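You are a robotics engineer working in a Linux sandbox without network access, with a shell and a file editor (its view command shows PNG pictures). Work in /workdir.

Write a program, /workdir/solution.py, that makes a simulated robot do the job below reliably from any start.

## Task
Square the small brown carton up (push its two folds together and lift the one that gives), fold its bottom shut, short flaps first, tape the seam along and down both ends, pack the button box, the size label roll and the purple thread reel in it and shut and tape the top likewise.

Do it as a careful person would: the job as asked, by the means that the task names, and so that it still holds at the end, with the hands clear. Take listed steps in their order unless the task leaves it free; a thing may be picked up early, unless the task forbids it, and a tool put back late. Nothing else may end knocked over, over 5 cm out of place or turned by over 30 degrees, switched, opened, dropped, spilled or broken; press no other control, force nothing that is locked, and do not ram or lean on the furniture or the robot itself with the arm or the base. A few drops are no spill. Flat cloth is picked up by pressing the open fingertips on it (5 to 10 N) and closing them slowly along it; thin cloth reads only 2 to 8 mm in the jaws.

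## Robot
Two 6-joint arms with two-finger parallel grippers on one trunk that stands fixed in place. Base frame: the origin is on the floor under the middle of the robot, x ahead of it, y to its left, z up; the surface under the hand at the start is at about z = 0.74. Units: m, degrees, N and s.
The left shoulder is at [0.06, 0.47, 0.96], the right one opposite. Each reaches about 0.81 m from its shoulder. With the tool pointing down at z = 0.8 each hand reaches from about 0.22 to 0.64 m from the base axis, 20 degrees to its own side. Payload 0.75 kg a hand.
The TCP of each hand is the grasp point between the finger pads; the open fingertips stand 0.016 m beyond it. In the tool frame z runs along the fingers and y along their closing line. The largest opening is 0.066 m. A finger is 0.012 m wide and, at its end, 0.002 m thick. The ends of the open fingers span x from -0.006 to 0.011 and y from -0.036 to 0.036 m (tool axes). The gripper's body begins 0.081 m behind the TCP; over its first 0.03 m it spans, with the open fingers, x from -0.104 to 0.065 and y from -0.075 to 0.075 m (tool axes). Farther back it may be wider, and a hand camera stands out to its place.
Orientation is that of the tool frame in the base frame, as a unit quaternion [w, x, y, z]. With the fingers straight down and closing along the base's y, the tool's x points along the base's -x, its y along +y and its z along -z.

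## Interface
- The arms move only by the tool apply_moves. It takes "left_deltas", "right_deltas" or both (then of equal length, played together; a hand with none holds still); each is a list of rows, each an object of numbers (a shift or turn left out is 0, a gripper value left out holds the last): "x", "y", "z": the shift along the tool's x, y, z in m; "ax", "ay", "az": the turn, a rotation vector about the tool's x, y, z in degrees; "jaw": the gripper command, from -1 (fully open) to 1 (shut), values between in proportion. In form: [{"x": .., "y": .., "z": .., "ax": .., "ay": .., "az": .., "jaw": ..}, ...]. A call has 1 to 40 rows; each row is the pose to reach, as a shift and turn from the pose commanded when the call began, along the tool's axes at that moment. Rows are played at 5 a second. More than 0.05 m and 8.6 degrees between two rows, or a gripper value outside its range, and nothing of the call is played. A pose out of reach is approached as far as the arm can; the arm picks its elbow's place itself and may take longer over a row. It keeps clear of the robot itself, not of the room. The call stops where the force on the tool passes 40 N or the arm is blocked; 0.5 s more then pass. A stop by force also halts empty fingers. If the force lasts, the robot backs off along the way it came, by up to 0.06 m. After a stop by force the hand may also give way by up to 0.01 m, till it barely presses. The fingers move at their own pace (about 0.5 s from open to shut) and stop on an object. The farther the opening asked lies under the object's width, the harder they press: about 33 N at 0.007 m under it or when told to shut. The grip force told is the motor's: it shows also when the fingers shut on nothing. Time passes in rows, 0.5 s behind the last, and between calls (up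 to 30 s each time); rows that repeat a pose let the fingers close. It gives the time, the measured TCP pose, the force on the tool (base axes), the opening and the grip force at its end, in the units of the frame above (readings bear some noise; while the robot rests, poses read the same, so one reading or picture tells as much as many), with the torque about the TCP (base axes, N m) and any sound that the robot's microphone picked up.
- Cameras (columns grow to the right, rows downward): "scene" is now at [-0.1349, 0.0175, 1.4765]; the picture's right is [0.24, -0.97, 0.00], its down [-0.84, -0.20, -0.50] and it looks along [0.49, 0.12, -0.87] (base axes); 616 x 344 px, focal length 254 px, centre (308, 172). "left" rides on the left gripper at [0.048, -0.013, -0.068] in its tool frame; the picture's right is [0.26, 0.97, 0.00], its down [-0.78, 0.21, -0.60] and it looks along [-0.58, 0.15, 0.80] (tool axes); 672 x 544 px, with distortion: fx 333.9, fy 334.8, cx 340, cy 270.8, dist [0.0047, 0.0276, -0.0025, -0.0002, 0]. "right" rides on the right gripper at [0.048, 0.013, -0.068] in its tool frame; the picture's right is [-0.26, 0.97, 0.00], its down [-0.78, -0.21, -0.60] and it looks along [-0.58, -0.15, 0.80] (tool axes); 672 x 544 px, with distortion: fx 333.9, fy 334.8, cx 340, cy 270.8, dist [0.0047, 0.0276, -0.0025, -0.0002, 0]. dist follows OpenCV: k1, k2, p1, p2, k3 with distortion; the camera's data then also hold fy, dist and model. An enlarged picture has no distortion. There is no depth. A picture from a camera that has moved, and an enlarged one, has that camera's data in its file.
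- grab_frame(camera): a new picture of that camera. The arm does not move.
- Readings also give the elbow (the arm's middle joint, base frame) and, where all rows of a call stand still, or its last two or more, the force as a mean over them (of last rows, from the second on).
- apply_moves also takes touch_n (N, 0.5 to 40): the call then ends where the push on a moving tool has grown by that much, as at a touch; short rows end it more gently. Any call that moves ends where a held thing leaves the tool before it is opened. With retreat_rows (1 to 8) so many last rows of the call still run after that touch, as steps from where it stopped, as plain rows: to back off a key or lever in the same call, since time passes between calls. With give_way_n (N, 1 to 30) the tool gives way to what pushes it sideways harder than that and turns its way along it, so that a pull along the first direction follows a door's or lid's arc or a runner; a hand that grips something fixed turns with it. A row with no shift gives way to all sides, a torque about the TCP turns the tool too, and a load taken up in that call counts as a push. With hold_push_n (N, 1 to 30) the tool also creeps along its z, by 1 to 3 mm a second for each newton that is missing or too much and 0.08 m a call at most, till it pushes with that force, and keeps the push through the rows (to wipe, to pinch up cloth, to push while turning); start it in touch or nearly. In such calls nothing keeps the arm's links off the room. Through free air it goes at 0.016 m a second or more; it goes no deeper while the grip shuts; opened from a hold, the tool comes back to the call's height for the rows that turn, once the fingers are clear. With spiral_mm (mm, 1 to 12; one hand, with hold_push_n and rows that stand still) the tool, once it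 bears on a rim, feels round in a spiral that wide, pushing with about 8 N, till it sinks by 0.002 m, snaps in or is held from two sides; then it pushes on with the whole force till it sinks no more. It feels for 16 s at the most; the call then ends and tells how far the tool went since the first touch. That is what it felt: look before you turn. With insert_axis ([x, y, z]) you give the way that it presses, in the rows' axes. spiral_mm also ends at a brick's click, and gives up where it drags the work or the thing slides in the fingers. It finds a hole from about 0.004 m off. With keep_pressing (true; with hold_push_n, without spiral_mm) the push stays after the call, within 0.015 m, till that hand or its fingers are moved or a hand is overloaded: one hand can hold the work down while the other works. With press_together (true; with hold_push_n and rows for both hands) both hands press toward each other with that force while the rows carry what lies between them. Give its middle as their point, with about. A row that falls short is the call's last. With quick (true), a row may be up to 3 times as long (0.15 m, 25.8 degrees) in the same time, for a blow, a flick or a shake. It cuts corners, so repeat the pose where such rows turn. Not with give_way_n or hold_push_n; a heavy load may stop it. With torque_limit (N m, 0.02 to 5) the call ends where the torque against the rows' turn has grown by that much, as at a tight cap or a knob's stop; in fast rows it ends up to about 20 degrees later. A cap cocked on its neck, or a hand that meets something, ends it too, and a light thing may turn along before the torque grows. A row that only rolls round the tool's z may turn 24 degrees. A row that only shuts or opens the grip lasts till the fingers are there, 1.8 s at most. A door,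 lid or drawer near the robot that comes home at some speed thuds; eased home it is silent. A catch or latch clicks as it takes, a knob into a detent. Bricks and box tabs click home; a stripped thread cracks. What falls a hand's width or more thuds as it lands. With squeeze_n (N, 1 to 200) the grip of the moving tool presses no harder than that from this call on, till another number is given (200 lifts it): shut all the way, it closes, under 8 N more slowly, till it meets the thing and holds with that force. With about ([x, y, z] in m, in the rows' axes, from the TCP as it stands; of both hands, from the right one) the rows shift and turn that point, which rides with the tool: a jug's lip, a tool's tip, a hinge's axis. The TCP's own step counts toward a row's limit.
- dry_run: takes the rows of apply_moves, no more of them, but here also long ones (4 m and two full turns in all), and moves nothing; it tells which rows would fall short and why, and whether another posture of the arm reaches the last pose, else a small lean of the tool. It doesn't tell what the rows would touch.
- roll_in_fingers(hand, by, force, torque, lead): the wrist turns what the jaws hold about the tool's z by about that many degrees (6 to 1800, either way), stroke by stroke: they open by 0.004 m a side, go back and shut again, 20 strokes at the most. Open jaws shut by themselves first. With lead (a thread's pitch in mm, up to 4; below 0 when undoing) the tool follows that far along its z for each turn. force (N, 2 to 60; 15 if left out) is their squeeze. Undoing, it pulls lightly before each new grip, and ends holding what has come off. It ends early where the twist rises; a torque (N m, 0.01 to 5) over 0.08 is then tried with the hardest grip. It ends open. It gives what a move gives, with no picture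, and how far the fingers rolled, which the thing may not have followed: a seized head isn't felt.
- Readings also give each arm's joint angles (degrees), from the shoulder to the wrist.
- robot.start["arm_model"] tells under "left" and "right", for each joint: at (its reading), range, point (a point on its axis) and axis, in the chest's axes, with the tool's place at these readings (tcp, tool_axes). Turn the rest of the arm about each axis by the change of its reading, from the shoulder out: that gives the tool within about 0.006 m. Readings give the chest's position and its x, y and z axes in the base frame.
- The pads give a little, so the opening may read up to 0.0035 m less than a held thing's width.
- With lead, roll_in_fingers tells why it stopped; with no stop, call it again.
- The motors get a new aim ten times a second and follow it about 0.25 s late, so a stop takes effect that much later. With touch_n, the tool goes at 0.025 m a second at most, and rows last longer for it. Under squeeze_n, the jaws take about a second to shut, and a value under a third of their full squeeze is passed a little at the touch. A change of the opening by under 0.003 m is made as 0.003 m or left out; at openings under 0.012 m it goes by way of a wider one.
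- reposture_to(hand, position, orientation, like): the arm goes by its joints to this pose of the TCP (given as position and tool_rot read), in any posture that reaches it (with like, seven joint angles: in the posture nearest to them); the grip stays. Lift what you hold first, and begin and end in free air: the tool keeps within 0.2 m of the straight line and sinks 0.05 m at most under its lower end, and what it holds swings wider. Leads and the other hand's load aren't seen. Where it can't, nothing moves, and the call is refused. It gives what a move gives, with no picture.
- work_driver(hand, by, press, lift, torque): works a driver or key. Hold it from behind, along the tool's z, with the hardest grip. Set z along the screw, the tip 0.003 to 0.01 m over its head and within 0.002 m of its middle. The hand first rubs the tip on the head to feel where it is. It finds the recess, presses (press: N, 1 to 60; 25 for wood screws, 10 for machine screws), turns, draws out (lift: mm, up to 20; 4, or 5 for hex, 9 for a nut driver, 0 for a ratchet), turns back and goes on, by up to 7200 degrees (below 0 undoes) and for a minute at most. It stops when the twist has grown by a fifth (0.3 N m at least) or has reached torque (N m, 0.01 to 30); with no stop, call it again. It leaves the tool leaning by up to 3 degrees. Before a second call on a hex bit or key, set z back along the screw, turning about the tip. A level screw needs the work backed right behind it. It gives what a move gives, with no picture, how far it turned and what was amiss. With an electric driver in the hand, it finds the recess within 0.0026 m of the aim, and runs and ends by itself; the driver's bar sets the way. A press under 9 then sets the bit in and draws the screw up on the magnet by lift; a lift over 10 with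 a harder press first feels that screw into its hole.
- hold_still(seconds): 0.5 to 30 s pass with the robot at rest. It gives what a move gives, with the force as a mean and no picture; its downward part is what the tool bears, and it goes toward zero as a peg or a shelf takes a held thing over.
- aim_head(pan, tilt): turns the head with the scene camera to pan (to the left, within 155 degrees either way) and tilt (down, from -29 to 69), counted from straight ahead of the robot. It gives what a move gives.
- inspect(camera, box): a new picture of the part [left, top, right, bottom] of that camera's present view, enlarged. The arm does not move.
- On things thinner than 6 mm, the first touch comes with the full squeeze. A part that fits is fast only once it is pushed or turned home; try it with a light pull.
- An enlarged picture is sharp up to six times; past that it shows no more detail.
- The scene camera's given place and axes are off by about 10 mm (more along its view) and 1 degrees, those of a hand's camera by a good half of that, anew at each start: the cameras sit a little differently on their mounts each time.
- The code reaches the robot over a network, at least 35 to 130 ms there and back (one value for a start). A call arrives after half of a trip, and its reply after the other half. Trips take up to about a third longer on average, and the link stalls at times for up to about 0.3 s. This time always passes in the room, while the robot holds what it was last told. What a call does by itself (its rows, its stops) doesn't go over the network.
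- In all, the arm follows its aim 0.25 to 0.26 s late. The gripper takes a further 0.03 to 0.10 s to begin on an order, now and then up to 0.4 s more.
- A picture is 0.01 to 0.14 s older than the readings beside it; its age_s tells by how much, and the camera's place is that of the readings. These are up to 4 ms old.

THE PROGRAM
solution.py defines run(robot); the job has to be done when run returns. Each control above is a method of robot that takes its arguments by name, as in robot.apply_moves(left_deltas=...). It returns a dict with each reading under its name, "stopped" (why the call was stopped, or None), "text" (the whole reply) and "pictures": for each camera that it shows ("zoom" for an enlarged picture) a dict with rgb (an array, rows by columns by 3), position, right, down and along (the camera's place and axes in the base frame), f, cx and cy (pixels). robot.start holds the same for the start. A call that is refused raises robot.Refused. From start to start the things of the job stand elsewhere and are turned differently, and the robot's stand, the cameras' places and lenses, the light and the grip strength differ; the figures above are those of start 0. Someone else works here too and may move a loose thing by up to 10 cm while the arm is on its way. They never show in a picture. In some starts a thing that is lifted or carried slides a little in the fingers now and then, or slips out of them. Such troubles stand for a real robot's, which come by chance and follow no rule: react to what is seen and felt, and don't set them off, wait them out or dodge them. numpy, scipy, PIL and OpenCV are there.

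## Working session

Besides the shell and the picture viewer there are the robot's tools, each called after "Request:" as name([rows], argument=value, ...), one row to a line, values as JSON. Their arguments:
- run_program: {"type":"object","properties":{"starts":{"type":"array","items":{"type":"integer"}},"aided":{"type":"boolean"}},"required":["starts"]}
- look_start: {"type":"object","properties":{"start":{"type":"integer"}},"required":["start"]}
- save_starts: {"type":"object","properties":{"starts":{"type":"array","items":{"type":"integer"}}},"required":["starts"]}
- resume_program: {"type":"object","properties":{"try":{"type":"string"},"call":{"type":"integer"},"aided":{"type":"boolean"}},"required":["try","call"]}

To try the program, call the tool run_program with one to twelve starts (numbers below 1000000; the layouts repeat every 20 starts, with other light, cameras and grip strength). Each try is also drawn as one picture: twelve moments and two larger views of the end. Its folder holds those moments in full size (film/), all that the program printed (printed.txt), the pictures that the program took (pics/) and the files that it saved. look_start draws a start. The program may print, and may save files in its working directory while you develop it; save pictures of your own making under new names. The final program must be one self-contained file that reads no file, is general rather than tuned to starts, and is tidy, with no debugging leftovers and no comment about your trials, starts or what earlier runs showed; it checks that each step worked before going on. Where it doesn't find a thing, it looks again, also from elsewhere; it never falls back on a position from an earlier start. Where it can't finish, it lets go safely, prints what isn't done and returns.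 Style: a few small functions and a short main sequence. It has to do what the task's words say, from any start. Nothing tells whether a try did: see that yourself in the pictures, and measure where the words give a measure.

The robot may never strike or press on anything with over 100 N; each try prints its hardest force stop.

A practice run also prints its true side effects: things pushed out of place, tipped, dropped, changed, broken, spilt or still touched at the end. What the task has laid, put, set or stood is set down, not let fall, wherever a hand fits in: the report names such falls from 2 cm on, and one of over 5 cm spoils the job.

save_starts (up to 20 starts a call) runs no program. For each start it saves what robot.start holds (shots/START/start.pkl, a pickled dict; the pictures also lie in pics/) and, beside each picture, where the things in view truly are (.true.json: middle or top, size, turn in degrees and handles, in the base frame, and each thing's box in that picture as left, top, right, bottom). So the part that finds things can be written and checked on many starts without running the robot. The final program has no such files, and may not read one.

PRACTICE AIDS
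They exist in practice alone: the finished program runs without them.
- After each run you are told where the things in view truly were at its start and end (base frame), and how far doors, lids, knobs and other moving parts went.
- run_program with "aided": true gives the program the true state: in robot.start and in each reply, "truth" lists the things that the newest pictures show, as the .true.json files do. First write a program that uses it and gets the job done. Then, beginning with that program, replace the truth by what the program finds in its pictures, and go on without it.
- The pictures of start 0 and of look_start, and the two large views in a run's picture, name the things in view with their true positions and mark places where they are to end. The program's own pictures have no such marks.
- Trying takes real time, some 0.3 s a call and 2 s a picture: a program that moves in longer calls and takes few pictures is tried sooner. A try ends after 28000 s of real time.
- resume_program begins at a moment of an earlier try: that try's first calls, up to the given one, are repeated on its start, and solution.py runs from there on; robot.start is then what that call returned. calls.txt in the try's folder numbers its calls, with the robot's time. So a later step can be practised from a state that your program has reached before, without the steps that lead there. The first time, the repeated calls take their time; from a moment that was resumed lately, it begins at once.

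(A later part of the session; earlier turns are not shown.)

```bash
cd /workdir && wc -l src/*.py && cat src/a_arm.py
```

```text
  391 src/a_arm.py
  325 src/b_see.py
  145 src/c_cal.py
  263 src/d_square.py
  312 src/e_shut.py
  149 src/f_goods.py
   33 src/z_main.py
 1618 total
"""Squares up a flat carton, tapes its bottom, packs three things in it and tapes it shut.

All poses are those of the fingertips, in the base frame: (position, tool axes, jaw opening).
The scene camera and the arms' joint offsets are calibrated against each other at the start.
"""
from contextlib import contextmanager, suppress
from dataclasses import dataclass, replace
from itertools import cycle, product

import cv2
import numpy as np
from scipy.optimize import least_squares, minimize
from scipy.spatial.transform import Rotation

X, Y, Z = np.eye(3)
TABLE = 0.74
DECK_EDGE, DECK_TOP = 0.176, 0.845
OPEN, SHUT = 0.066, 0.0
TCP_TO_TIP = 0.016


class Failed(Exception):
    """A step that could not be done."""


class Dropped(Failed):
    """What a hand was to carry has been missed or has slipped out of it."""


# ---------------------------------------------------------------- geometry

def sin(degrees):
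    return np.sin(np.radians(degrees))


def cos(degrees):
    return np.cos(np.radians(degrees))


def norm(vector):
    return float(np.linalg.norm(vector))


def unit(vector):
    return np.asarray(vector, float) / norm(vector)


def heading(yaw):
    return np.array([cos(yaw), sin(yaw), 0.0])


def yaw_of(vector):
    return float(np.degrees(np.arctan2(vector[1], vector[0])))


def wrap(angle, period=360):
    return (angle + period / 2) % period - period / 2


def at_height(point, z):
    return np.array([point[0], point[1], z], float)


def rot(axis, degrees):
    return Rotation.from_rotvec(unit(axis) * np.radians(degrees)).as_matrix()


def turn_between(first, second):
    """The rotation vector, in degrees and in the axes of the first, that leads to the second."""
    return np.degrees(Rotation.from_matrix(first.T @ second).as_rotvec())


def frame(fingers, closing):
    """Tool axes with the fingers along a direction and the closing line as near to another as can be."""
    z = unit(fingers)
    y = unit(closing - z * (z @ closing))
    return np.column_stack([np.cross(y, z), y, z])


def aim(yaw, pitch):
    """Tool axes with the fingers toward yaw, pitched down, the closing line level and the big camera on top."""
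    return frame(cos(pitch) * heading(yaw) - sin(pitch) * Z, heading(yaw + 90))


def cuboid(xs, ys, zs):
    return np.array(list(product(xs, ys, zs)), float)


def cylinder(radius, heights, x=0.0, y=0.0):
    return np.array([[x + radius * cos(a), y + radius * sin(a), z] for z in heights for a in range(0, 360, 15)])


# points on the open fingers, their rail, the small camera and the big one
HAND_HULL = np.vstack([*(cuboid(np.linspace(-1, 1, 3) * (0.005 + 0.4 * d), (-0.036 - d / 3, 0.036 + d / 3), (-d,)) for d in (0, 0.02, 0.04)),
                       cuboid((-0.028, 0.028), np.linspace(-0.075, 0.075, 7), (-0.097, -0.116)),
                       cuboid((0.065,), (-0.028, 0, 0.028), (-0.084, -0.116)),
                       cuboid((-0.11, -0.07), (-0.035, 0, 0.035), (-0.116, -0.156))])


# ---------------------------------------------------------------- arms

class Arm:
    """One arm: its kinematics, the pose that it is meant to have and the pose that it was last sent."""
    UPPER, FORE, HAND, KINK, REACH = 0.30594, 0.3, 0.21575, 11.25, 0.602
    LIMITS = np.array([[-175, 175], [-104, 100], [2, 178], [-175, 175], [8, 126], [-175, 175]], float)
    FRICTION = np.array([0.18, 0.62, 0.4, 0.2, 0.15, 0.22])
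    DROOP = np.array([0, 0.5, 0, 0, 0, 0])
    ELBOW_FLEX = 3.5

    def __init__(self, rig, name):
        self.rig, self.name = rig, name
        self.side = 1 if name == 'left' else -1
        self.shoulder = np.array([0.06, 0.47 * self.side, 0.96])
        self.offsets = np.zeros(6)
        self.hull, self.carrying, self.jaw = HAND_HULL, False, OPEN
        self.adopt()

    def links(self, q):
        """The level direction of the arm's plane, and the forearm's axes."""
        out = heading(-self.side * q[0])
        fore, across = sin(q[1] + q[2]) * out + cos(q[1] + q[2]) * Z, np.cross(Z, out)
        return out, np.column_stack([np.cross(across, fore), across, fore])

    def forward(self, q):
        out, fore = self.links(q)
        wrist = [-self.side * q[3], q[4], -self.side * q[5]]
        axes = fore @ Rotation.from_euler('ZYZ', wrist, degrees=True).as_matrix()
        elbow = self.shoulder + self.UPPER * (sin(q[1] + self.KINK) * out + cos(q[1] + self.KINK) * Z)
        return elbow + self.FORE * fore[:, 2] + self.HAND * axes[:, 2], axes

    def stretch(self, p, R):
        """The way from the shoulder to the wrist, its angle from upright, and how much farther the arm would reach."""
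        d = p - self.HAND * R[:, 2] - self.shoulder
        slope = np.degrees(np.arccos(d[2] / norm(d)))
        return d, slope, min(self.REACH, (self.UPPER + self.FORE) * cos(max(0, slope - 81))) - norm(d)

    def inverse(self, p, R, near=None):
        """Joint angles for a pose, or for the nearest one in reach; without near, the wrist is not flipped."""
        d, slope, spare = self.stretch(p, R)
        span = norm(d) + min(0, spare)
        upper, fore = (np.degrees(np.arccos((a * a + span * span - b * b) / (2 * a * span)))
                       for a, b in ((self.UPPER, self.FORE), (self.FORE, self.UPPER)))
        arm = [-self.side * yaw_of(d), slope - upper - self.KINK, upper + fore + self.KINK]
        M = self.links(arm)[1].T @ R
        q = np.array([*arm, -self.side * yaw_of(M[:, 2]), np.degrees(np.arccos(np.clip(M[2, 2], -1, 1))),
                      -self.side * yaw_of(M[2] * [-1, 1, 0])])
        if near is None:
            return q
        flipped = q * [1, 1, 1, 1, -1, 1] + [0, 0, 0, 180, 0, 180]
        return near + min((wrap(k - near) for k in (q, flipped)), key=norm)

    def error(self, q):
        """By how much the true joint angles exceed their readings."""
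        out, fore = self.links(q)
        lever = out @ (self.FORE * fore[:, 2] + self.HAND * self.forward(q)[1][:, 2])
        return self.offsets + [0, 0, self.ELBOW_FLEX * (lever - 0.36), 0, 0, 0]

    def margin(self, poses):
        """How easily a path is followed: the least room, in degrees or mm, to a joint limit or to full stretch."""
        q = np.degrees(np.unwrap(np.radians([self.inverse(p, R) for p, R, *_ in poses]), axis=0))
        spare = min(self.stretch(p, R)[2] for p, R, *_ in poses)
        return min((q - self.LIMITS[:, 0]).min(), (self.LIMITS[:, 1] - q).min(), 1000 * spare)

    def lowest(self, p, R):
        return p[2] + (self.hull @ R[2]).min()

    def deck_room(self, p, R):
        """How far the hand keeps off the robot's deck, as the robot itself reckons it."""
        q = self.inverse(p, R)
        p, R = self.forward(q - self.error(q))
        corners = p + self.hull @ R.T
        return np.maximum(corners[:, 0] - DECK_EDGE, corners[:, 2] - DECK_TOP).min()

    def reading(self, name):
        return self.rig.last[f'{self.name}_{name}']

    def read_joints(self):
        w, x, y, z = self.reading('tool_rot')
        R = Rotation.from_quat([x, y, z, w]).as_matrix()
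        coarse = np.delete(self.reading('joint angles'), 2)
        return self.inverse(np.array(self.reading('position')) + TCP_TO_TIP * R[:, 2], R, coarse)

    def measured(self):
        """The pose that the hand truly has."""
        q = self.read_joints()
        return self.forward(q + self.error(q))

    def where(self, point=(0, 0, 0)):
        p, R = self.measured()
        return p + R @ point

    def raw(self, q):
        """The TCP pose that the motors read at these motor angles."""
        p, R = self.forward(q)
        return p - TCP_TO_TIP * R[:, 2], R

    def adopt(self):
        """Takes the measured pose as the one meant, as the robot does after a stop."""
        q = self.read_joints()
        self.q, self.sent = q + self.error(q), self.raw(q)
        self.p, self.R = self.forward(self.q)
        self.bias, self.sliding, self.in_step = np.zeros(3), np.zeros(6), False

    def command(self, p, R, jaw):
        """Makes a pose the one meant and gives what to send for it, allowing for offsets, droop and friction."""
        q = self.inverse(p + self.bias, R, self.q)
        self.sliding = np.clip(self.sliding + (q - self.q) / 0.08, -1, 1)
        self.p, self.R, self.jaw, self.q = p, R, jaw, q
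        motor = q - self.error(q) - self.DROOP + self.FRICTION * self.sliding
        motor[2] = max(motor[2], 18.0)
        return self.raw(motor)

    def row(self, start, pose, jaw):
        values = (*(start[1].T @ (pose[0] - start[0])), *turn_between(start[1], pose[1]), 1 - 2 * jaw / OPEN)
        return dict(zip(('x', 'y', 'z', 'ax', 'ay', 'az', 'jaw'), map(float, values)))

    def move(self, p=None, R=None, jaw=None, **options):
        return self.rig.move({self: [(p, R, jaw)]}, **options)

    def shift(self, by, **options):
        return self.move(self.p + by, **options)

    def follow(self, path, **options):
        return self.rig.move({self: path}, **options)

    def creep(self, points):
        """Goes through points that lie close together, correcting its aim at each."""
        for p in points:
            self.move(p, step=0.003)
            self.bias = self.bias + 0.8 * (self.p - self.where())

    def feel(self):
        """Lowers the hand bit by bit till it sinks no more, and gives that height."""
        heights = []
        for step in [0.007] + 24 * [0.0035]:
            self.shift(-step * Z, step=0.004)
            heights.append(self.where()[2])
            if len(heights) > 2 and heights[-3] - heights[-1] < 0.0015:
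                self.move(at_height(self.p, heights[-1]))
                return heights[-1]
        raise Failed('nothing was felt under the hand')

    def grip(self, jaw):
        """Sets the opening, slowly."""
        self.hull, self.carrying = HAND_HULL, False
        for _ in range(3):
            width = min(self.reading('width'), OPEN)
            steps = max(1, int(abs(jaw - width) / 0.005))
            if self.follow([(None, None, float(w)) for w in np.linspace(width, jaw, steps + 1)[1:].clip(0, OPEN)]):
                return

    def take(self, least_width):
        """Shuts the fingers on something that is to be carried."""
        self.grip(SHUT)
        self.carrying = True
        if self.reading('width') < least_width:
            raise Dropped('the fingers shut on nothing')


def fill_in(arm, path):
    """The way points of a path, behind the arm's present pose, with what is left out kept from before."""
    poses = [(arm.p, arm.R, arm.jaw)]
    for point in path:
        point = tuple(point) + (None,) * (3 - len(point))
        poses.append(tuple(old if new is None else new for new, old in zip(point, poses[-1])))
    return poses


def subdivide(paths, step, turn):
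    """Cuts the arms' paths alike into rows that shift and turn no more than step and turn."""
    full = {arm: fill_in(arm, path) for arm, path in paths.items()}
    rows = {arm: [] for arm in paths}
    for k in range(len(next(iter(paths.values())))):
        legs = {arm: (poses[k + 1][0] - poses[k][0], turn_between(poses[k][1], poses[k + 1][1])) for arm, poses in full.items()}
        count = int(max(max(norm(d) / step, norm(r) / turn) for d, r in legs.values()) + 0.999) or 1
        for arm, (d, r) in legs.items():
            (p, R, _), jaw = full[arm][k], full[arm][k + 1][2]
            rows[arm] += [(p + d * t, R @ Rotation.from_rotvec(np.radians(r) * t).as_matrix(), jaw)
                          for t in np.arange(1, count + 1) / count]
    return rows


class Rig:
    """The robot: both arms, the scene camera and what was heard."""
    PARK = {'left': np.array([0.27, 0.36, 1.06]), 'right': np.array([0.27, -0.54, 1.06])}

    def __init__(self, robot):
        self.robot, self.last, self.heard = robot, robot.start, ''
        self.left, self.right = Arm(self, 'left'), Arm(self, 'right')
        self.camera_error, self.colour_gain, self.scene = np.zeros(6), np.ones(3), robot.start['pictures']['scene']
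        self.carton = self.gun = self.gun_home = self.grip = self.aside = self.goods = self.spot = self.back = None

    def call(self, name, **arguments):
        reply = getattr(self.robot, name)(**arguments)
        if 'left_position' in reply:
            self.last = reply
        self.heard += str(reply.get('heard') or '')
        return reply

    def wait(self, seconds):
        self.call('hold_still', seconds=seconds)

    def move(self, paths, step=0.03, turn=5.5, **options):
        """Plays {arm: [pose, ...]} for one arm or both together; tells whether it ran to its end."""
        rows = subdivide(paths, step, turn)
        for first in range(0, len(next(iter(rows.values()))), 28):
            deltas = {}
            for arm, poses in rows.items():
                start = arm.sent
                deltas[f'{arm.name}_deltas'] = []
                for p, R, jaw in poses[first:first + 28]:
                    arm.sent = arm.command(p, R, jaw)
                    deltas[f'{arm.name}_deltas'].append(arm.row(start, arm.sent, jaw))
            reply = self.call('apply_moves', **deltas, **options)
            if reply['stopped'] or 'out of reach' in reply['text']:
                for arm in rows:
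                    arm.adopt()
                if 'held thing' in str(reply['stopped']) and any(arm.carrying for arm in rows):
                    raise Dropped('something slipped out of the fingers')
                return False
        return True

    def settle(self, *arms, point=(0, 0, 0), within=0.0015):
        """Corrects the aim of hands in free air till they stand where they are meant to."""
        for _ in range(4):
            misses = {arm: arm.p + arm.R @ point - arm.where(point) for arm in arms}
            misses = {arm: miss for arm, miss in misses.items() if norm(miss) > within}
            if not misses:
                return
            for arm, miss in misses.items():
                arm.bias = arm.bias + 0.8 * miss * min(1, 0.015 / norm(miss))
            self.move({arm: [()] for arm in misses})

    def travel(self, goals):
        """Goes by the joints to {arm: pose} through free air, no lower than the lower end."""
        ends = {arm: arm.inverse(*goal[:2]) for arm, goal in goals.items()}
        count = 1 + int(max(np.abs(q - arm.q).max() for arm, q in ends.items()) / 4)
        paths = {}
        for arm, q in ends.items():
            poses = [arm.forward(k) for k in np.linspace(arm.q, q, count + 1)]
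            floor = min(arm.lowest(*poses[0]), arm.lowest(*poses[-1]))
            paths[arm] = [(p + max(0, floor - arm.lowest(p, R)) * Z, R, *goals[arm][2:]) for p, R in poses[1:]]
            arm.bias = np.zeros(3)
        if not self.move(paths):
            raise Failed('an arm was held up on its way')

    def park(self, *arms, clear=0.99):
        """Lifts the hands to a clear height and takes them out of the camera's view."""
        self.move({arm: [(arm.p + max(0, min(0.14, clear - arm.lowest(arm.p, arm.R))) * Z,)] for arm in arms})
        self.travel({arm: (self.PARK[arm.name], aim(-40 * arm.side, 75)) for arm in arms})
        for arm in arms:
            if not arm.in_step:
                x, y, z, w = map(float, Rotation.from_matrix(arm.sent[1]).as_quat())
                self.call('reposture_to', hand=arm.name, position=arm.sent[0].tolist(), orientation=[w, x, y, z],
                          like=np.insert(arm.q, 2, 0).tolist())
                arm.in_step = True

    def withdraw(self):
        """Lets go of whatever is held and parks the hands."""
        for arm in (self.right, self.left):
            if arm.carrying:
                arm.grip(OPEN)
            if norm(arm.p - self.PARK[arm.name]) > 0.02:
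                self.park(arm)

    @contextmanager
    def attempt(self):
        """A piece of work that is given up where its thing slips away; the hands are parked after it."""
        with suppress(Dropped):
            yield
        self.withdraw()

    def turn_head(self, pan):
        """Turns the head, and with it the camera's error."""
        self.call('aim_head', pan=pan, tilt=52)
        pictures = self.scene, self.call('grab_frame', camera='scene')['pictures']['scene']
        before, after = (np.array([picture[k] for k in ('right', 'down', 'along')]) for picture in pictures)
        self.scene, self.camera_error = pictures[1], (self.camera_error.reshape(2, 3) @ before.T @ after).ravel()

    def overview(self, pan):
        self.turn_head(pan)
        return self.look(at_height(0.56 * heading(pan) - 0.1 * X, TABLE), 0.5)

    def look(self, point, half_width):
        """An enlarged picture of the scene round a point."""
        whole = View(self.scene, self.camera_error, self.colour_gain)
        half = whole.f * half_width / norm(point - whole.origin) * np.array([1, 0.56])
        middle = np.clip(whole.project(point), half, whole.val.shape[::-1] - half)
        box = [int(k) for k in (*(middle - half), *(middle + half))]
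        return View(self.call('inspect', camera='scene', box=box)['pictures']['zoom'], self.camera_error, self.colour_gain)
```

```bash
cd /workdir && cat src/d_square.py
```

```text
# ---------------------------------------------------------------- squaring up

SEAM_YAW = -33
WALL_MIDDLE = RIM_ON_FLAPS - HEIGHT / 2
PINCH_DEPTH = 0.036


def pin(flat, height):
    """The left hand's pose just short of the ledge by which the lower board sticks out."""
    v = flat.axes[1]
    return flat.point(0.108, -EDGE - 0.008, height), rot(v, -28) @ frame(sin(27) * v - cos(27) * Z, v)


def flat_place(rig, flat):
    """The nearest place where the flat carton lies clear of the deck and the gun and in both hands' reach."""
    y = np.clip(flat.fold[1], max(-0.075, rig.gun.middle[1] + 0.473), 0.16)
    least_x = 0.41 - rig.left.deck_room(*pin(Flat(np.array([0.41, y, TABLE]), -90), 0.01))
    return Flat(np.array([np.clip(flat.point(0.16)[0], least_x + 0.009, 0.48), y, TABLE]), -90)


def drag(rig, ways, press):
    """Leads something under pressed fingertips along the easiest way, (arm, [first pose, last pose]); it turns only as it slides."""
    arm, ((start, R), (end, turned)) = max(ways, key=lambda way: min(8, way[0].margin(way[1])))
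    rig.travel({arm: (start + 0.055 * Z, R, OPEN)})
    arm.move(start)
    rig.settle(arm)
    pressed = arm.feel() - press
    detour = (start + end) / 2 - max(0, 0.04 - norm(end - start) / 2) * Y
    arm.follow([(at_height(start, pressed),), (at_height(detour, pressed), turned), (at_height(end, pressed),)], step=0.005, turn=1.5)
    for _ in range(2):
        arm.shift((end - arm.where()) * [1, 1, 0], step=0.003)
    arm.move(at_height(arm.where(), start[2] + 0.015), step=0.005)
    rig.park(arm)


def drag_into_reach(rig):
    """Drags the flat carton to where both hands can get at it."""
    for attempt in range(5):
        flat = see_flat(rig)
        goal = flat_place(rig, flat)
        near = norm(goal.point(0.16) - flat.point(0.16)) < 0.012 + 0.003 * attempt and abs(goal.yaw - flat.yaw) < 5 + 2 * attempt
        if near and rig.left.deck_room(*pin(flat, 0.01)) > 0.004 - 0.003 * attempt:
            return
        drag(rig, [(arm, [(f.point(along, 0, 0.025), aim(f.yaw + 90, 90)) for f in (flat, goal)])
                   for along in (0.155, 0.2, 0.11) for arm in (rig.right, rig.left)], 0.012 + 0.003 * attempt)
    raise Failed('the carton could not be brought into reach')


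def lifter(flat, lower_tip, pitch, jaw=OPEN):
    """The right hand with its lower fingertip at a point, set to lift the carton's right fold."""
    (u, v), slant = flat.axes, np.interp(flat.fold[1], [-0.02, 0.11], [30, 10])
    R = rot(v, -pitch) @ frame(sin(slant) * v - cos(slant) * u, Z)
    return lower_tip + jaw / 2 * R[:, 1], R, jaw


def lifter_arc(flat, angles):
    """The right hand's way round the crease between the two lower walls."""
    radii, pitches = np.interp(angles, [0, 60], [0.115, 0.106]), np.interp(angles, [15, 40], [38, 30])
    return [lifter(flat, flat.point(LENGTH + r * cos(a), -0.07, r * sin(a)), pitch) for a, r, pitch in zip(angles, radii, pitches)]


def lift_fold(rig, flat, pin_height):
    """The left hand pins the lower board by the ledge that sticks out; the right pushes its fold in and up."""
    left, right, (u, v) = rig.left, rig.right, flat.axes
    (ledge, R), beside = pin(flat, 0.02), lifter(flat, flat.point(LENGTH + WIDTH + 0.008, -0.07, 0.02), 38)
    ready = {left: (ledge, R, SHUT), right: beside}
    rig.travel({arm: (p + 0.1 * Z + 0.02 * v, R, jaw) for arm, (p, R, jaw) in ready.items()})
    rig.move({arm: [pose] for arm, pose in ready.items()}, step=0.02)
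    rig.settle(left, right)
    floor = replace(flat, fold=flat.fold + (right.feel() - beside[0][2] + 0.02) * Z)
    ledge = at_height(ledge, left.feel() + pin_height)
    left.move(ledge + 0.016 * Z - 0.003 * v, R, step=0.005)
    left.creep([ledge + ahead * v + up * Z for ahead, up in ((-0.002, 0.009), (0, 0.004), (0.003, 0.001), (0.006, 0), (0.01, 0), (0.014, -0.001))])
    left.follow([(left.p + 0.004 * v - 0.008 * Z,), (left.p + 0.008 * v - 0.024 * Z,)], step=0.002)
    right.follow(lifter_arc(floor, [0]), step=0.004)
    rig.move({right: lifter_arc(floor, np.linspace(2, 48, 24)), left: [(left.p + k * v,) for k in np.linspace(0, 0.012, 24)]})
    opened = see_lifted(rig, flat).opening > 35
    right.follow(lifter_arc(floor, np.linspace(48, 12 * opened, 14)))
    right.shift(0.05 * u + 0.015 * Z, step=0.01)
    left.follow([(left.p + 0.024 * Z - 0.016 * v,), (left.p + 0.04 * Z - 0.03 * v,), (left.p + 0.13 * Z - 0.03 * v,)], step=0.006)
    rig.park(left, right)
    return opened


def stands(rig, expected):
    """Whether the carton is seen to stand where it was put."""
    flat, rig.carton = rig.carton, expected
    with suppress(Failed):
        box = see_box(rig, 'angle')
        if norm(box.middle - expected.middle) < 0.05 and box.angle < 45:
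            return True
    rig.carton = flat
    return False


def tipping_path(flat):
    """The right hand's way under the upper long flap and up with it, while the jaws close."""
    (u, v), slant = flat.axes, np.interp(flat.fold[1], [0.05, 0.16], [5, 20])
    level, height = frame(cos(slant) * v - sin(slant) * u, -Z), WIDTH * sin(flat.opening) + 1.5 * BOARD
    steep, R = (rot(u, -pitch) @ level for pitch in (52, 38))
    lower_tip = flat.point(0.165, -EDGE - 0.008, height - 0.022)
    path = [(lower_tip - OPEN / 2 * steep[:, 1] + up * Z, steep, OPEN) for up in (0.09, 0.03, 0)]
    for tilt, jaw in zip(np.linspace(0, 38, 12), np.linspace(OPEN, SHUT, 12)):
        path.append((flat.point(0.165, EDGE) + rot(u, -tilt) @ (height * Z - (2 * EDGE - PINCH_DEPTH) * v), R, jaw))
    return path


def stand_up(rig, flat):
    """Takes the opened carton by its upper long flap and stands it on its top flaps."""
    arm, path = rig.right, tipping_path(flat)
    fold = np.array([min(0.45, rig.back - 0.145), min(flat.fold[1] - 0.02, max(rig.gun.middle[1] + 0.37, -0.04)), TABLE])
    box = Box(fold - 0.157 * Y, -97, flat.opening)
    p = box.wall(0, 1)[0] - 0.052 * box.axes[0] + (FLAP - PINCH_DEPTH) * Z
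    R = rot(Z, box.yaw - flat.yaw) @ rot(flat.axes[0], -52) @ path[-1][1]
    rig.travel({arm: path[0]})
    arm.move(*path[1], step=0.015)
    rig.settle(arm, within=0.003)
    arm.follow(path[2:], step=0.007)
    arm.grip(SHUT)
    arm.follow([(arm.p + 0.045 * Z,), (p + 0.025 * Z, R)], step=0.012, turn=4)
    rig.settle(arm, within=0.003)
    arm.move(p - 0.002 * Z, step=0.003)
    arm.grip(0.04)
    arm.shift(-0.06 * R[:, 2], step=0.01)
    rig.park(arm)
    return stands(rig, box)


def open_and_stand(rig):
    for pin_height in (0.0065, 0.0055, 0.0075, 0.0045, 0.0065, 0.0055):
        drag_into_reach(rig)
        if lift_fold(rig, rig.carton, pin_height) and stand_up(rig, see_lifted(rig, rig.carton)):
            return
    raise Failed('the carton would not open')


def overbend(rig, box, angle):
    """Pushes the two folds together, with the flanks of the shut fingers, till the walls stand at an angle."""
    arms, folds = (rig.left, rig.right), [at_height(box.corner(k, k), WALL_MIDDLE) for k in (-1, 1)]
    line = unit(folds[1] - folds[0])
    flanks = {arm: np.array([0, -0.012 * arm.side, -0.025]) for arm in arms}

    def push(by, share=0.5, **options):
        rig.move({rig.left: [(rig.left.p + share * by * line,)], rig.right: [(rig.right.p - (1 - share) * by * line,)]}, **options)

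    def excess():
        diagonal = norm(LENGTH * X + WIDTH * heading(angle)) + BOARD
        return norm(rig.left.where(flanks[rig.left]) - rig.right.where(flanks[rig.right])) - diagonal

    turns = {rig.left: aim(yaw_of(line) + 52, 25), rig.right: aim(yaw_of(line) + 138, 30)}
    rig.travel({arm: (fold - turns[arm] @ flanks[arm] - 0.025 * arm.side * line + 0.13 * Z, turns[arm], SHUT)
                for arm, fold in zip(arms, folds)})
    rig.move({arm: [(arm.p - 0.13 * Z,)] for arm in arms}, step=0.02)
    rig.settle(*arms)
    push(0.05, step=0.004)
    push(excess(), share=0.15, step=0.004)
    for _ in range(3):
        push(np.clip(excess(), 0, 0.02), step=0.002)
    rig.wait(30)
    rig.carton = Box(at_height(sum(arm.where(flanks[arm]) for arm in arms) / 2, TABLE), yaw_of(line) - 37)
    push(-0.14, step=0.004)
    rig.park(*arms, clear=1.0)


def square_up(rig):
    angle = 128
    for _ in range(4):
        box = see_box(rig, 'angle')
        if box.angle > 86:
            return
        overbend(rig, box, angle)
        angle += 3
    raise Failed('the carton would not stay square')


def carrying_paths(box, middle, turn):
    """The ways in which a hand that pinches one of the upright flaps can shift and turn the carton."""
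    stages = [replace(box, middle=box.middle + k * (middle - box.middle), yaw=box.yaw + k * turn) for k in np.linspace(0, 1, 9)]
    upright = [(0, 1), (0, -1)] + [(1, 0), (-1, 0)] * (not any(box.short_flaps))
    for side, flip, lean in product(upright, (1, -1), (0, -25, 25)):
        walls = [stage.wall(*side) for stage in stages]
        yield [(hinge + 0.03 * Z, rot(inward, lean) @ frame(-Z, flip * inward)) for hinge, inward in walls]


def work_spot(rig):
    """Where the carton is folded and taped: in the left hand's reach, off the leaflet, and beside the goods if may be."""
    x = np.clip(rig.back - 0.19, 0.34, 0.41)
    beside_goods = min([thing.middle[1] - 0.17 for thing in rig.goods], default=0)
    return np.array([x, np.clip(beside_goods, 0.7 * x - 0.408, -0.11), TABLE])


def set_in_place(rig):
    """Turns the carton, by an upright flap, so that its seam runs as the tape gun needs it."""
    arm, spot, lead = rig.right, rig.spot, 0
    for attempt in range(5):
        box = see_box(rig, 'angle')
        turn = wrap(SEAM_YAW - box.yaw, 180)
        if norm(spot - box.middle) < 0.013 + 0.003 * attempt and abs(turn) < 4 + attempt and abs(box.angle - WALL_ANGLE[box.rim]) < 10:
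            rig.carton = replace(box, yaw=SEAM_YAW - turn, angle=WALL_ANGLE[box.rim])
            return
        lead += turn * (attempt > 0 and abs(turn) < 10)
        turn += lead
        turns = [turn] + [turn - 180 * np.sign(turn)] * int(abs(turn) > 70)
        turn, path = max(((t, path) for t in turns for path in carrying_paths(box, spot, t)),
                         key=lambda way: min(arm.margin(way[1]), 25) + 40 * -way[1][0][1][2, 2])
        (p, R), end = path[0], path[-1][0]
        rig.travel({arm: (p + 0.08 * Z, R, 0.05)})
        arm.move(p, step=0.012)
        rig.settle(arm)
        arm.grip(SHUT)
        arm.follow([(p + 0.014 * Z, R) for p, R in path] + [(end,)], step=0.015, turn=4)
        arm.grip(0.045)
        arm.shift(0.07 * Z, step=0.015)
        rig.carton = replace(box, middle=spot, yaw=box.yaw + turn, angle=WALL_ANGLE[box.rim])
        rig.park(arm)
    raise Failed('the carton could not be turned')


def carry(rig, box, way):
    """Clasps two opposite corners with the open jaws of both hands and leads the carton through (middle, turn, roll)."""
    arms, (u, v) = (rig.left, rig.right), box.axes
    axis, half_diagonal = unit(u - v), (box.corner(1, -1) - box.corner(-1, 1)) / 2

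    def poses(gap, middle, turn=0.0, roll=0.0):
        M, pitch = rot(Z, turn) @ rot(axis, roll), 37 * cos(roll)
        return {arm: (middle + arm.side * M @ ((0.033 - 0.006 * abs(sin(pitch))) * axis - half_diagonal - gap * unit(half_diagonal)),
                      M @ aim(yaw_of(arm.side * axis), pitch) @ rot(Z, 180), OPEN) for arm in arms}

    def go(gap, stages, step):
        rig.move({arm: [poses(gap, *stage)[arm] for stage in stages] for arm in arms}, step=step)

    rig.travel(poses(0.04, way[0][0] + 0.14 * Z))
    go(0.04, way[:1], 0.015)
    rig.settle(*arms)
    go(-0.014, way[:1], 0.004)
    go(-0.014, way[1:], 0.007)
    go(0.035, way[-1:], 0.005)
    rig.park(*arms)


def bring_back(rig):
    """Carries the folded carton back to its place if it has strayed."""
    for attempt in range(3):
        box = see_box(rig, 'long_flaps')
        turn = wrap(SEAM_YAW - box.yaw, 180)
        box = rig.carton = replace(box, yaw=SEAM_YAW - turn)
        if norm(box.middle - rig.spot) < 0.025 + 0.005 * attempt and abs(turn) < 8 + 2 * attempt:
            return
        start, end = (at_height(p, box.rim - HEIGHT / 2) for p in (box.middle, rig.spot))
        carry(rig, box, [(start,), (start + 0.015 * Z,), (end + 0.015 * Z, turn), (end - 0.003 * Z, turn)])
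        rig.carton = replace(box, middle=rig.spot, yaw=SEAM_YAW)
    raise Failed('the carton could not be put straight')


def turn_over(rig):
    box, aloft = see_box(rig), np.array([0.42, -0.12, 0.95])
    start, end = at_height(box.middle, WALL_MIDDLE - 0.018), at_height(box.middle, RIM_ON_BOTTOM - HEIGHT / 2 + 0.018)
    turn = -41 - box.yaw
    carry(rig, box, [(start,), (start + 0.09 * Z,), *((aloft, turn, roll) for roll in np.linspace(0, 180, 38)),
                     (end + 0.09 * Z, turn, 180), (end - 0.004 * Z, turn, 180)])
    rig.carton = Box(box.middle, box.yaw + turn - 90, WALL_ANGLE[RIM_ON_BOTTOM], RIM_ON_BOTTOM)
```

```bash
cd /workdir && cat src/e_shut.py
```

```text
# ---------------------------------------------------------------- folding

def bending_path(hinge, inward, upright, lean, fold):
    """The hand first leans over with the pinched flap, then opens and presses it on with the outer fingertip."""
    axis = np.cross(Z, inward)
    # fold, lean, jaw and how far below the flap the hand aims
    keys = [(0, 0, 0, 0.002), (lean, lean, 0, 0.01), (lean + 4, lean, 0.008, 0.01), (lean + 17, lean - 6, 0.04, 0.009), (fold, 0, 0.04, 0.005)]
    stages = np.vstack([np.linspace(a, b, count + 1)[1:] for a, b, count in zip(keys, keys[1:], (11, 1, 4, 10))])
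    return [(hinge + rot(axis, a) @ (0.043 * Z - 0.0015 * inward) - load * Z + rot(axis, b) @ inward * jaw / 2, rot(axis, b) @ upright, jaw)
            for a, b, jaw, load in stages]


def bend_flap(rig, hinge, inward, lean, fold):
    arm = rig.right
    upright = max((frame(-Z, k * inward) for k in (1, -1)), key=lambda R: arm.margin(bending_path(hinge, inward, R, 25, fold)))
    path = max((bending_path(hinge, inward, upright, lean - less, fold) for less in (0, 3, 6, 9)), key=lambda way: min(0, arm.margin(way)))
    rig.travel({arm: (hinge + 0.1 * Z, upright, 0.045)})
    arm.move(hinge + 0.043 * Z, step=0.012)
    rig.settle(arm)
    arm.grip(SHUT)
    arm.follow(path, step=0.01, turn=6)


def crease(rig, hinge, inward):
    """Straddles the wall and its bent flap and squeezes them together; tells whether the flap stayed under the finger."""
    arm, astride = rig.right, hinge + 0.011 * inward
    arm.move(astride + 0.045 * Z, jaw=OPEN)
    rig.settle(arm)
    arm.move(astride - 0.027 * Z, step=0.008)
    arm.move(astride - 0.034 * Z, jaw=0.052, step=0.002)
    rig.settle(arm)
    arm.grip(0.03)
    creased = arm.reading('width') < 0.038
    rig.wait(30 if creased else 0.5)
    arm.grip(0.05 if creased else OPEN)
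    arm.shift(0.07 * Z, step=0.004)
    return creased


def fold_short_flap(rig, side):
    """Bends a short flap in and creases it against its wall, so that it stays down."""
    arm, box = rig.right, see_box(rig)
    hinge, inward = box.wall(side, 0)
    hinge = hinge + 0.015 * box.axes[1]
    bend_flap(rig, hinge, inward, 58, 115)
    arm.shift(0.06 * Z, step=0.008)
    if not any(crease(rig, hinge - back * inward, inward) for back in (0, 0.005, 0.009)):
        raise Failed('a short flap would not stay folded')
    rig.carton = box.with_flap('short_flaps', side, 90)
    rig.park(arm, clear=box.rim + FLAP + 0.03)


def fold_short_flaps(rig):
    set_in_place(rig)
    for side in (-1, 1):
        fold_short_flap(rig, side)


def fold_long_flap(rig, arm):
    """Lays the shut fingers' underside on the edge of the long flap on the arm's side and leads that edge down."""
    box, load = see_box(rig, 'long_flaps'), 0.028 if arm is rig.left else 0.015
    (hinge, inward), first = box.wall(0, arm.side), box.long_flaps[arm is rig.left]

    def pose(fold, below):
        R = aim(box.yaw + 33 - 90 * arm.side, np.interp(fold, [35, 85], [10, 45]))
        return hinge + FLAP * (cos(fold) * Z + sin(fold) * inward) - R @ [0.0105, 0, -0.017] - below * Z, R, SHUT

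    rig.travel({arm: pose(first, -0.04 - FLAP * (1 - cos(first)))})
    arm.move(*pose(first, -0.01), step=0.01)
    rig.settle(arm)
    arm.follow([pose(first + 2, 0.004), pose(first + 8, 0.6 * load)], step=0.004)
    arm.follow([pose(fold, load) for fold in np.linspace(first + 16, 90, 12)], step=0.004)
    rig.wait(20)
    arm.follow([pose(80, 0), pose(55, -0.01), pose(55, -0.05)], step=0.006)
    rig.carton = box.with_flap('long_flaps', arm.side, 55)
    rig.park(arm, clear=0)


def fold_long_flaps(rig):
    set_in_place(rig)
    for arm in (rig.right, rig.left):
        fold_long_flap(rig, arm)
    if min(see_box(rig, 'long_flaps').long_flaps) < 38:
        raise Failed('the long flaps did not stay folded')


# ---------------------------------------------------------------- taping

# the gun lies on its side: x from the handle toward the roller, z along the roller
GUN_GRIP = np.array([0.0583, 0, 0.0107]), frame(sin(40) * X - cos(40) * Z, -Y)
ROLLER = np.array([0.2345, -0.031, 0.029])
GUN_TAPE = [np.vstack([cylinder(0.0125, (0.005, 0.053), *ROLLER[:2]), cuboid((0.1717,), (0.053,), (0.005, 0.053))]),
            cylinder(0.0505, (0.005, 0.053), 0.128, 0.028)]
GUN_HULL = np.vstack([*GUN_TAPE, cuboid((-0.06,), (-0.011, 0.011), (0.011, 0.047))])


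def in_hand(points, grip):
    """Points of the gun in the tool's frame."""
    return (points - grip[0]) @ grip[1]


def gun_pose(box, grip, along, above_rim, pitch, across=0.0, skew=0.0):
    """The hand's pose that puts the gun's roller at a place on the seam's line, with the gun pitched down."""
    u, v = heading(box.yaw + skew), heading(box.yaw + skew + 90)
    nose = cos(pitch) * u - sin(pitch) * Z
    R = np.column_stack([nose, np.cross(-v, nose), -v]) @ grip[1]
    return box.point(along, across, above_rim) - R @ in_hand(ROLLER, grip), R


def gun_aloft(rig):
    """The pose by way of which the gun is carried to the carton and back."""
    y = min(rig.gun.middle[1], rig.carton.middle[1] - 0.38)
    return gun_pose(Box(np.array([0.45, y, TABLE]), SEAM_YAW), GUN_GRIP, 0, 0.05, 65)


def gun_lying(rig, gun, grip=GUN_GRIP):
    """The hand's way from above down to the lying gun, rolled a little where the wrist would be at its limit."""
    p = gun.point(*grip[0])
    ways = [[(p + up * Z, rot(Z, gun.yaw) @ rot(X, roll) @ rot(Y, -raised) @ GUN_GRIP[1]) for up, raised in ((0.075, 10), (0.045, 4), (0, 0))]
            for roll in (0, 4, -4)]
    return max(ways, key=lambda way: min(0, rig.right.margin(way)))


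def see_grip(rig):
    """Notes how the gun sits in the hand, seen against the bare table beside the carton; tells whether it is fit to work with."""
    def grip(k):
        return GUN_GRIP[0] + k[0] * X, rot(Y, k[1]) @ GUN_GRIP[1]

    def solids(k):
        return [p + in_hand(points, grip(k)) @ R.T for points in GUN_TAPE]

    arm, (p, R) = rig.right, gun_pose(rig.carton, GUN_GRIP, 0.12, 0.87 - rig.carton.rim, 85, across=-0.17)
    height = max(arm.p[2], gun_aloft(rig)[0][2])
    arm.follow([(at_height(arm.p, height),), (at_height(p, height), R), (p,)])
    view, (p, R) = rig.look(arm.where(in_hand(ROLLER, GUN_GRIP)) + 0.03 * Z, 0.25), arm.measured()
    votes = view.votes(view.card | view.masks['red'])
    fits = [climb(lambda k: view.support(solids(k), votes), [0, turn], [0.004, 1.5]) for turn in (-3, -12, 6)]
    slid, turned = max(fits, key=lambda k: view.support(solids(k), votes))
    rig.grip = grip((slid, turned))
    return abs(slid) < 0.02 and -24 < turned < 6


def take_gun(rig):
    """Picks the gun up and sees how it sits; tells whether it is fit to work with."""
    arm, (above, near, lying) = rig.right, gun_lying(rig, rig.gun)
    rig.travel({arm: (*above, OPEN)})
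    arm.move(*near, step=0.012)
    rig.settle(arm)
    if has_moved(rig, rig.gun) or not arm.move(*lying, step=0.005):
        raise Dropped('the tape gun is not where it was')
    rig.gun_home = rig.gun_home or replace(rig.gun)
    arm.take(0.016)
    arm.hull = np.vstack([HAND_HULL, in_hand(GUN_HULL, GUN_GRIP)])
    arm.follow([near, above], step=0.01)
    rig.travel({arm: gun_aloft(rig)})
    return see_grip(rig)


def put_gun_back(rig):
    see_grip(rig)
    arm, (above, near, lying) = rig.right, gun_lying(rig, rig.gun_home, rig.grip)
    arm.move(*gun_aloft(rig))
    rig.travel({arm: above})
    rig.settle(arm)
    arm.follow([near, lying], step=0.005)
    arm.grip(OPEN)
    arm.follow([near, above], step=0.015)
    rig.park(arm, clear=0)


def sliding_paths(gun, home):
    """The ways in which a hand that holds the handle from above can slide the lying gun home."""
    turn = wrap(home.yaw - gun.yaw)
    stages = [replace(gun, middle=gun.point(0.09) + k * (home.point(0.09) - gun.point(0.09)) - 0.09 * heading(gun.yaw + k * turn),
                      yaw=gun.yaw + k * turn) for k in np.linspace(0, 1, 13)]
    for count, flip, lean in product((13, 7), (1, -1), (0, 20, 40, -15)):
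        R = frame(sin(lean) * X - cos(lean) * Z, flip * Y)
        yield [(stage.point(0.035 + 0.0005 * lean, 0, 0.014), rot(Z, stage.yaw) @ R) for stage in stages[:count]]


def tidy_gun(rig):
    """Finds the gun, and slides it back to where it was first found if it has fallen elsewhere."""
    arm, home = rig.right, rig.gun_home
    for _ in range(4):
        locate(rig, rig.gun)
        if home is None or norm(rig.gun.point(0.09) - home.point(0.09)) < 0.025 and abs(wrap(rig.gun.yaw - home.yaw)) < 12:
            return
        path = max(sliding_paths(rig.gun, home), key=lambda way: min(5, arm.margin(way)) + len(way) / 3)
        rig.travel({arm: (path[0][0] + 0.09 * Z, path[0][1], OPEN)})
        rig.settle(arm)
        arm.move(path[0][0], step=0.008)
        arm.grip(SHUT)
        arm.follow([(p + 0.004 * Z, R) for p, R in path] + path[-1:], step=0.012, turn=4)
        arm.grip(OPEN)
        rig.park(arm)


def hold_down(rig, along, across, above, R, jaw):
    """Brings the left fingertips in from the side and presses; tells whether the top is shut under them."""
    arm, box = rig.left, rig.carton
    rig.travel({arm: (box.point(along, 0.11, 0.07), R, jaw)})
    arm.move(box.point(along, 0.075, above))
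    rig.settle(arm, within=0.003)
    arm.move(box.point(along, across, above), step=0.012)
    arm.move(box.point(along, across, -0.029), step=0.004)
    miss = arm.where() - box.point(along, across)
    return miss[2] < 0.02 and abs(miss @ box.axes[1]) < 0.016


def hold_shut(rig):
    """Presses the long flaps down with the open left hand, one finger on each."""
    for across in (-0.003, 0.004, -0.01):
        box = see_box(rig, 'long_flaps')
        if hold_down(rig, -0.05, across, 0.07, aim(box.yaw - 28, 52), OPEN):
            rig.carton = replace(box, long_flaps=(90, 90))
            return True
        let_up(rig)
    return False


def let_up(rig):
    arm = rig.left
    arm.move(at_height(arm.p, max(arm.where()[2], rig.carton.rim) + 0.022), step=0.005)
    arm.follow([(arm.p + 0.09 * rig.carton.axes[1] + up * Z,) for up in (0, 0.04)])


def roll(rig, *places, step=0.004):
    """Leads the gun's roller through places on the seam's line; gives where it ends up: along, across and above it."""
    box = replace(rig.carton, middle=rig.carton.point(0, rig.aside))
    rig.right.follow([gun_pose(box, rig.grip, *place) for place in places], step=step, turn=2.5)
    return (rig.right.where(in_hand(ROLLER, rig.grip)) - box.point(0)) @ rot(Z, box.yaw)


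def tape_far_end(rig):
    """Rolls up the far wall, harder each time, till the tape is heard to come off the roll, and over the edge."""
    for load in (0.023, 0.027, 0.031):
        square = 0.006, see_box(rig).angle - 91.5
        roll(rig, (0.135, 0.05, 90, -0.15), (0.135, 0.05, 101), (0.13, -0.055, 101, *square), step=0.015)
        rig.settle(rig.right, point=in_hand(ROLLER, rig.grip))
        rig.heard, pressed = '', 0.088
        for above in (-0.055, -0.049, -0.045, -0.03, -0.008):
            pressed = max(0.088, roll(rig, (pressed, above, 101, *square))[0]) - load
        if rig.heard.count('rip') > 1 and rig.heard.endswith('rip'):
            roll(rig, (0.084, 0.01, 97), (0.084, 0.029, 97), (0.072, 0.029, 97))
            return True
        roll(rig, (0.135, -0.008, 97), (0.135, 0.05, 97), (0.135, 0.05, 90, -0.17), step=0.012)
    return False


def tape_top(rig):
    """Rolls along the seam; half way, the left hand changes over from before the roller to behind it."""
    rig.heard = ''
    _, drift, height = roll(rig, (0.072, -0.002, 97, -0.005))
    across, pressed = -0.002 - 0.8 * drift, height - 0.016
    roll(rig, (0.068, pressed, 97, across), (-0.005, pressed, 97, across))
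    let_up(rig)
    roll(rig, (-0.02, pressed, 80, across))
    hold_down(rig, 0.05, 0.01, 0.025, aim(rig.carton.yaw - 65, 26), SHUT)
    roll(rig, (-0.1, pressed, 85, across), (-0.115, 0.005, 85, 0.004))
    return 'snap' not in rig.heard


def tape_near_end(rig):
    """Turns the gun round the edge, well clear of it, rolls down the near wall and pulls away till the tape parts."""
    slant, pressed = (42, 0.009), -0.088
    lag = roll(rig, (-0.122, 0.008, 70, 0.009), (-0.132, 0.008, *slant))[0] + 0.132
    roll(rig, *[(-0.132 - max(0, lag), above, *slant) for above in (0.008, -0.024)])
    for above in (-0.024, -0.026, -0.035, -0.048):
        pressed = min(-0.088, roll(rig, (pressed, above, *slant))[0]) + 0.022
    roll(rig, (-0.135, -0.048, 45), (-0.15, 0, 60), (-0.15, 0.06, 65), step=0.008)


def tape_seam(rig, aside):
    """Holds the flaps down and lays one strip; tells whether the tape was heard to run all the way."""
    rig.aside = aside
    if not hold_shut(rig):
        return False
    ran = tape_far_end(rig) and tape_top(rig)
    if ran:
        tape_near_end(rig)
    else:
        rig.right.shift(0.08 * Z, step=0.008)
    let_up(rig)
    rig.park(rig.left, clear=0)
    return ran


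def tape_shows(rig):
    """Whether the tape is seen to lie all along the seam and down the near wall."""
    box = see_box(rig)
    view, across = rig.look(box.point(0, 0, -0.03), 0.22), (-0.01, 0.01)
    patches = [cuboid((along, along + 0.02), across, (0,)) for along in np.arange(-0.08, 0.07, 0.02)]
    patches += [cuboid((-LENGTH / 2 - BOARD,), across, (-depth, -depth - 0.012)) for depth in (0.008, 0.02)]
    return min(view.share([np.array([box.point(*corner) for corner in patch])], view.tape) for patch in patches) > 0.6


def tape(rig):
    """Tapes the seam, anew and a little to one side where the strip falls short, and leaves the gun in its place."""
    sides = cycle((0, 0.008, -0.007))
    tidy_gun(rig)
    for _ in range(8):
        bring_back(rig)
        ran = False
        with rig.attempt():
            ran = take_gun(rig) and tape_seam(rig, next(sides))
            put_gun_back(rig)
        tidy_gun(rig)
        if ran and tape_shows(rig):
            return
    raise Failed('the tape would not hold')
```

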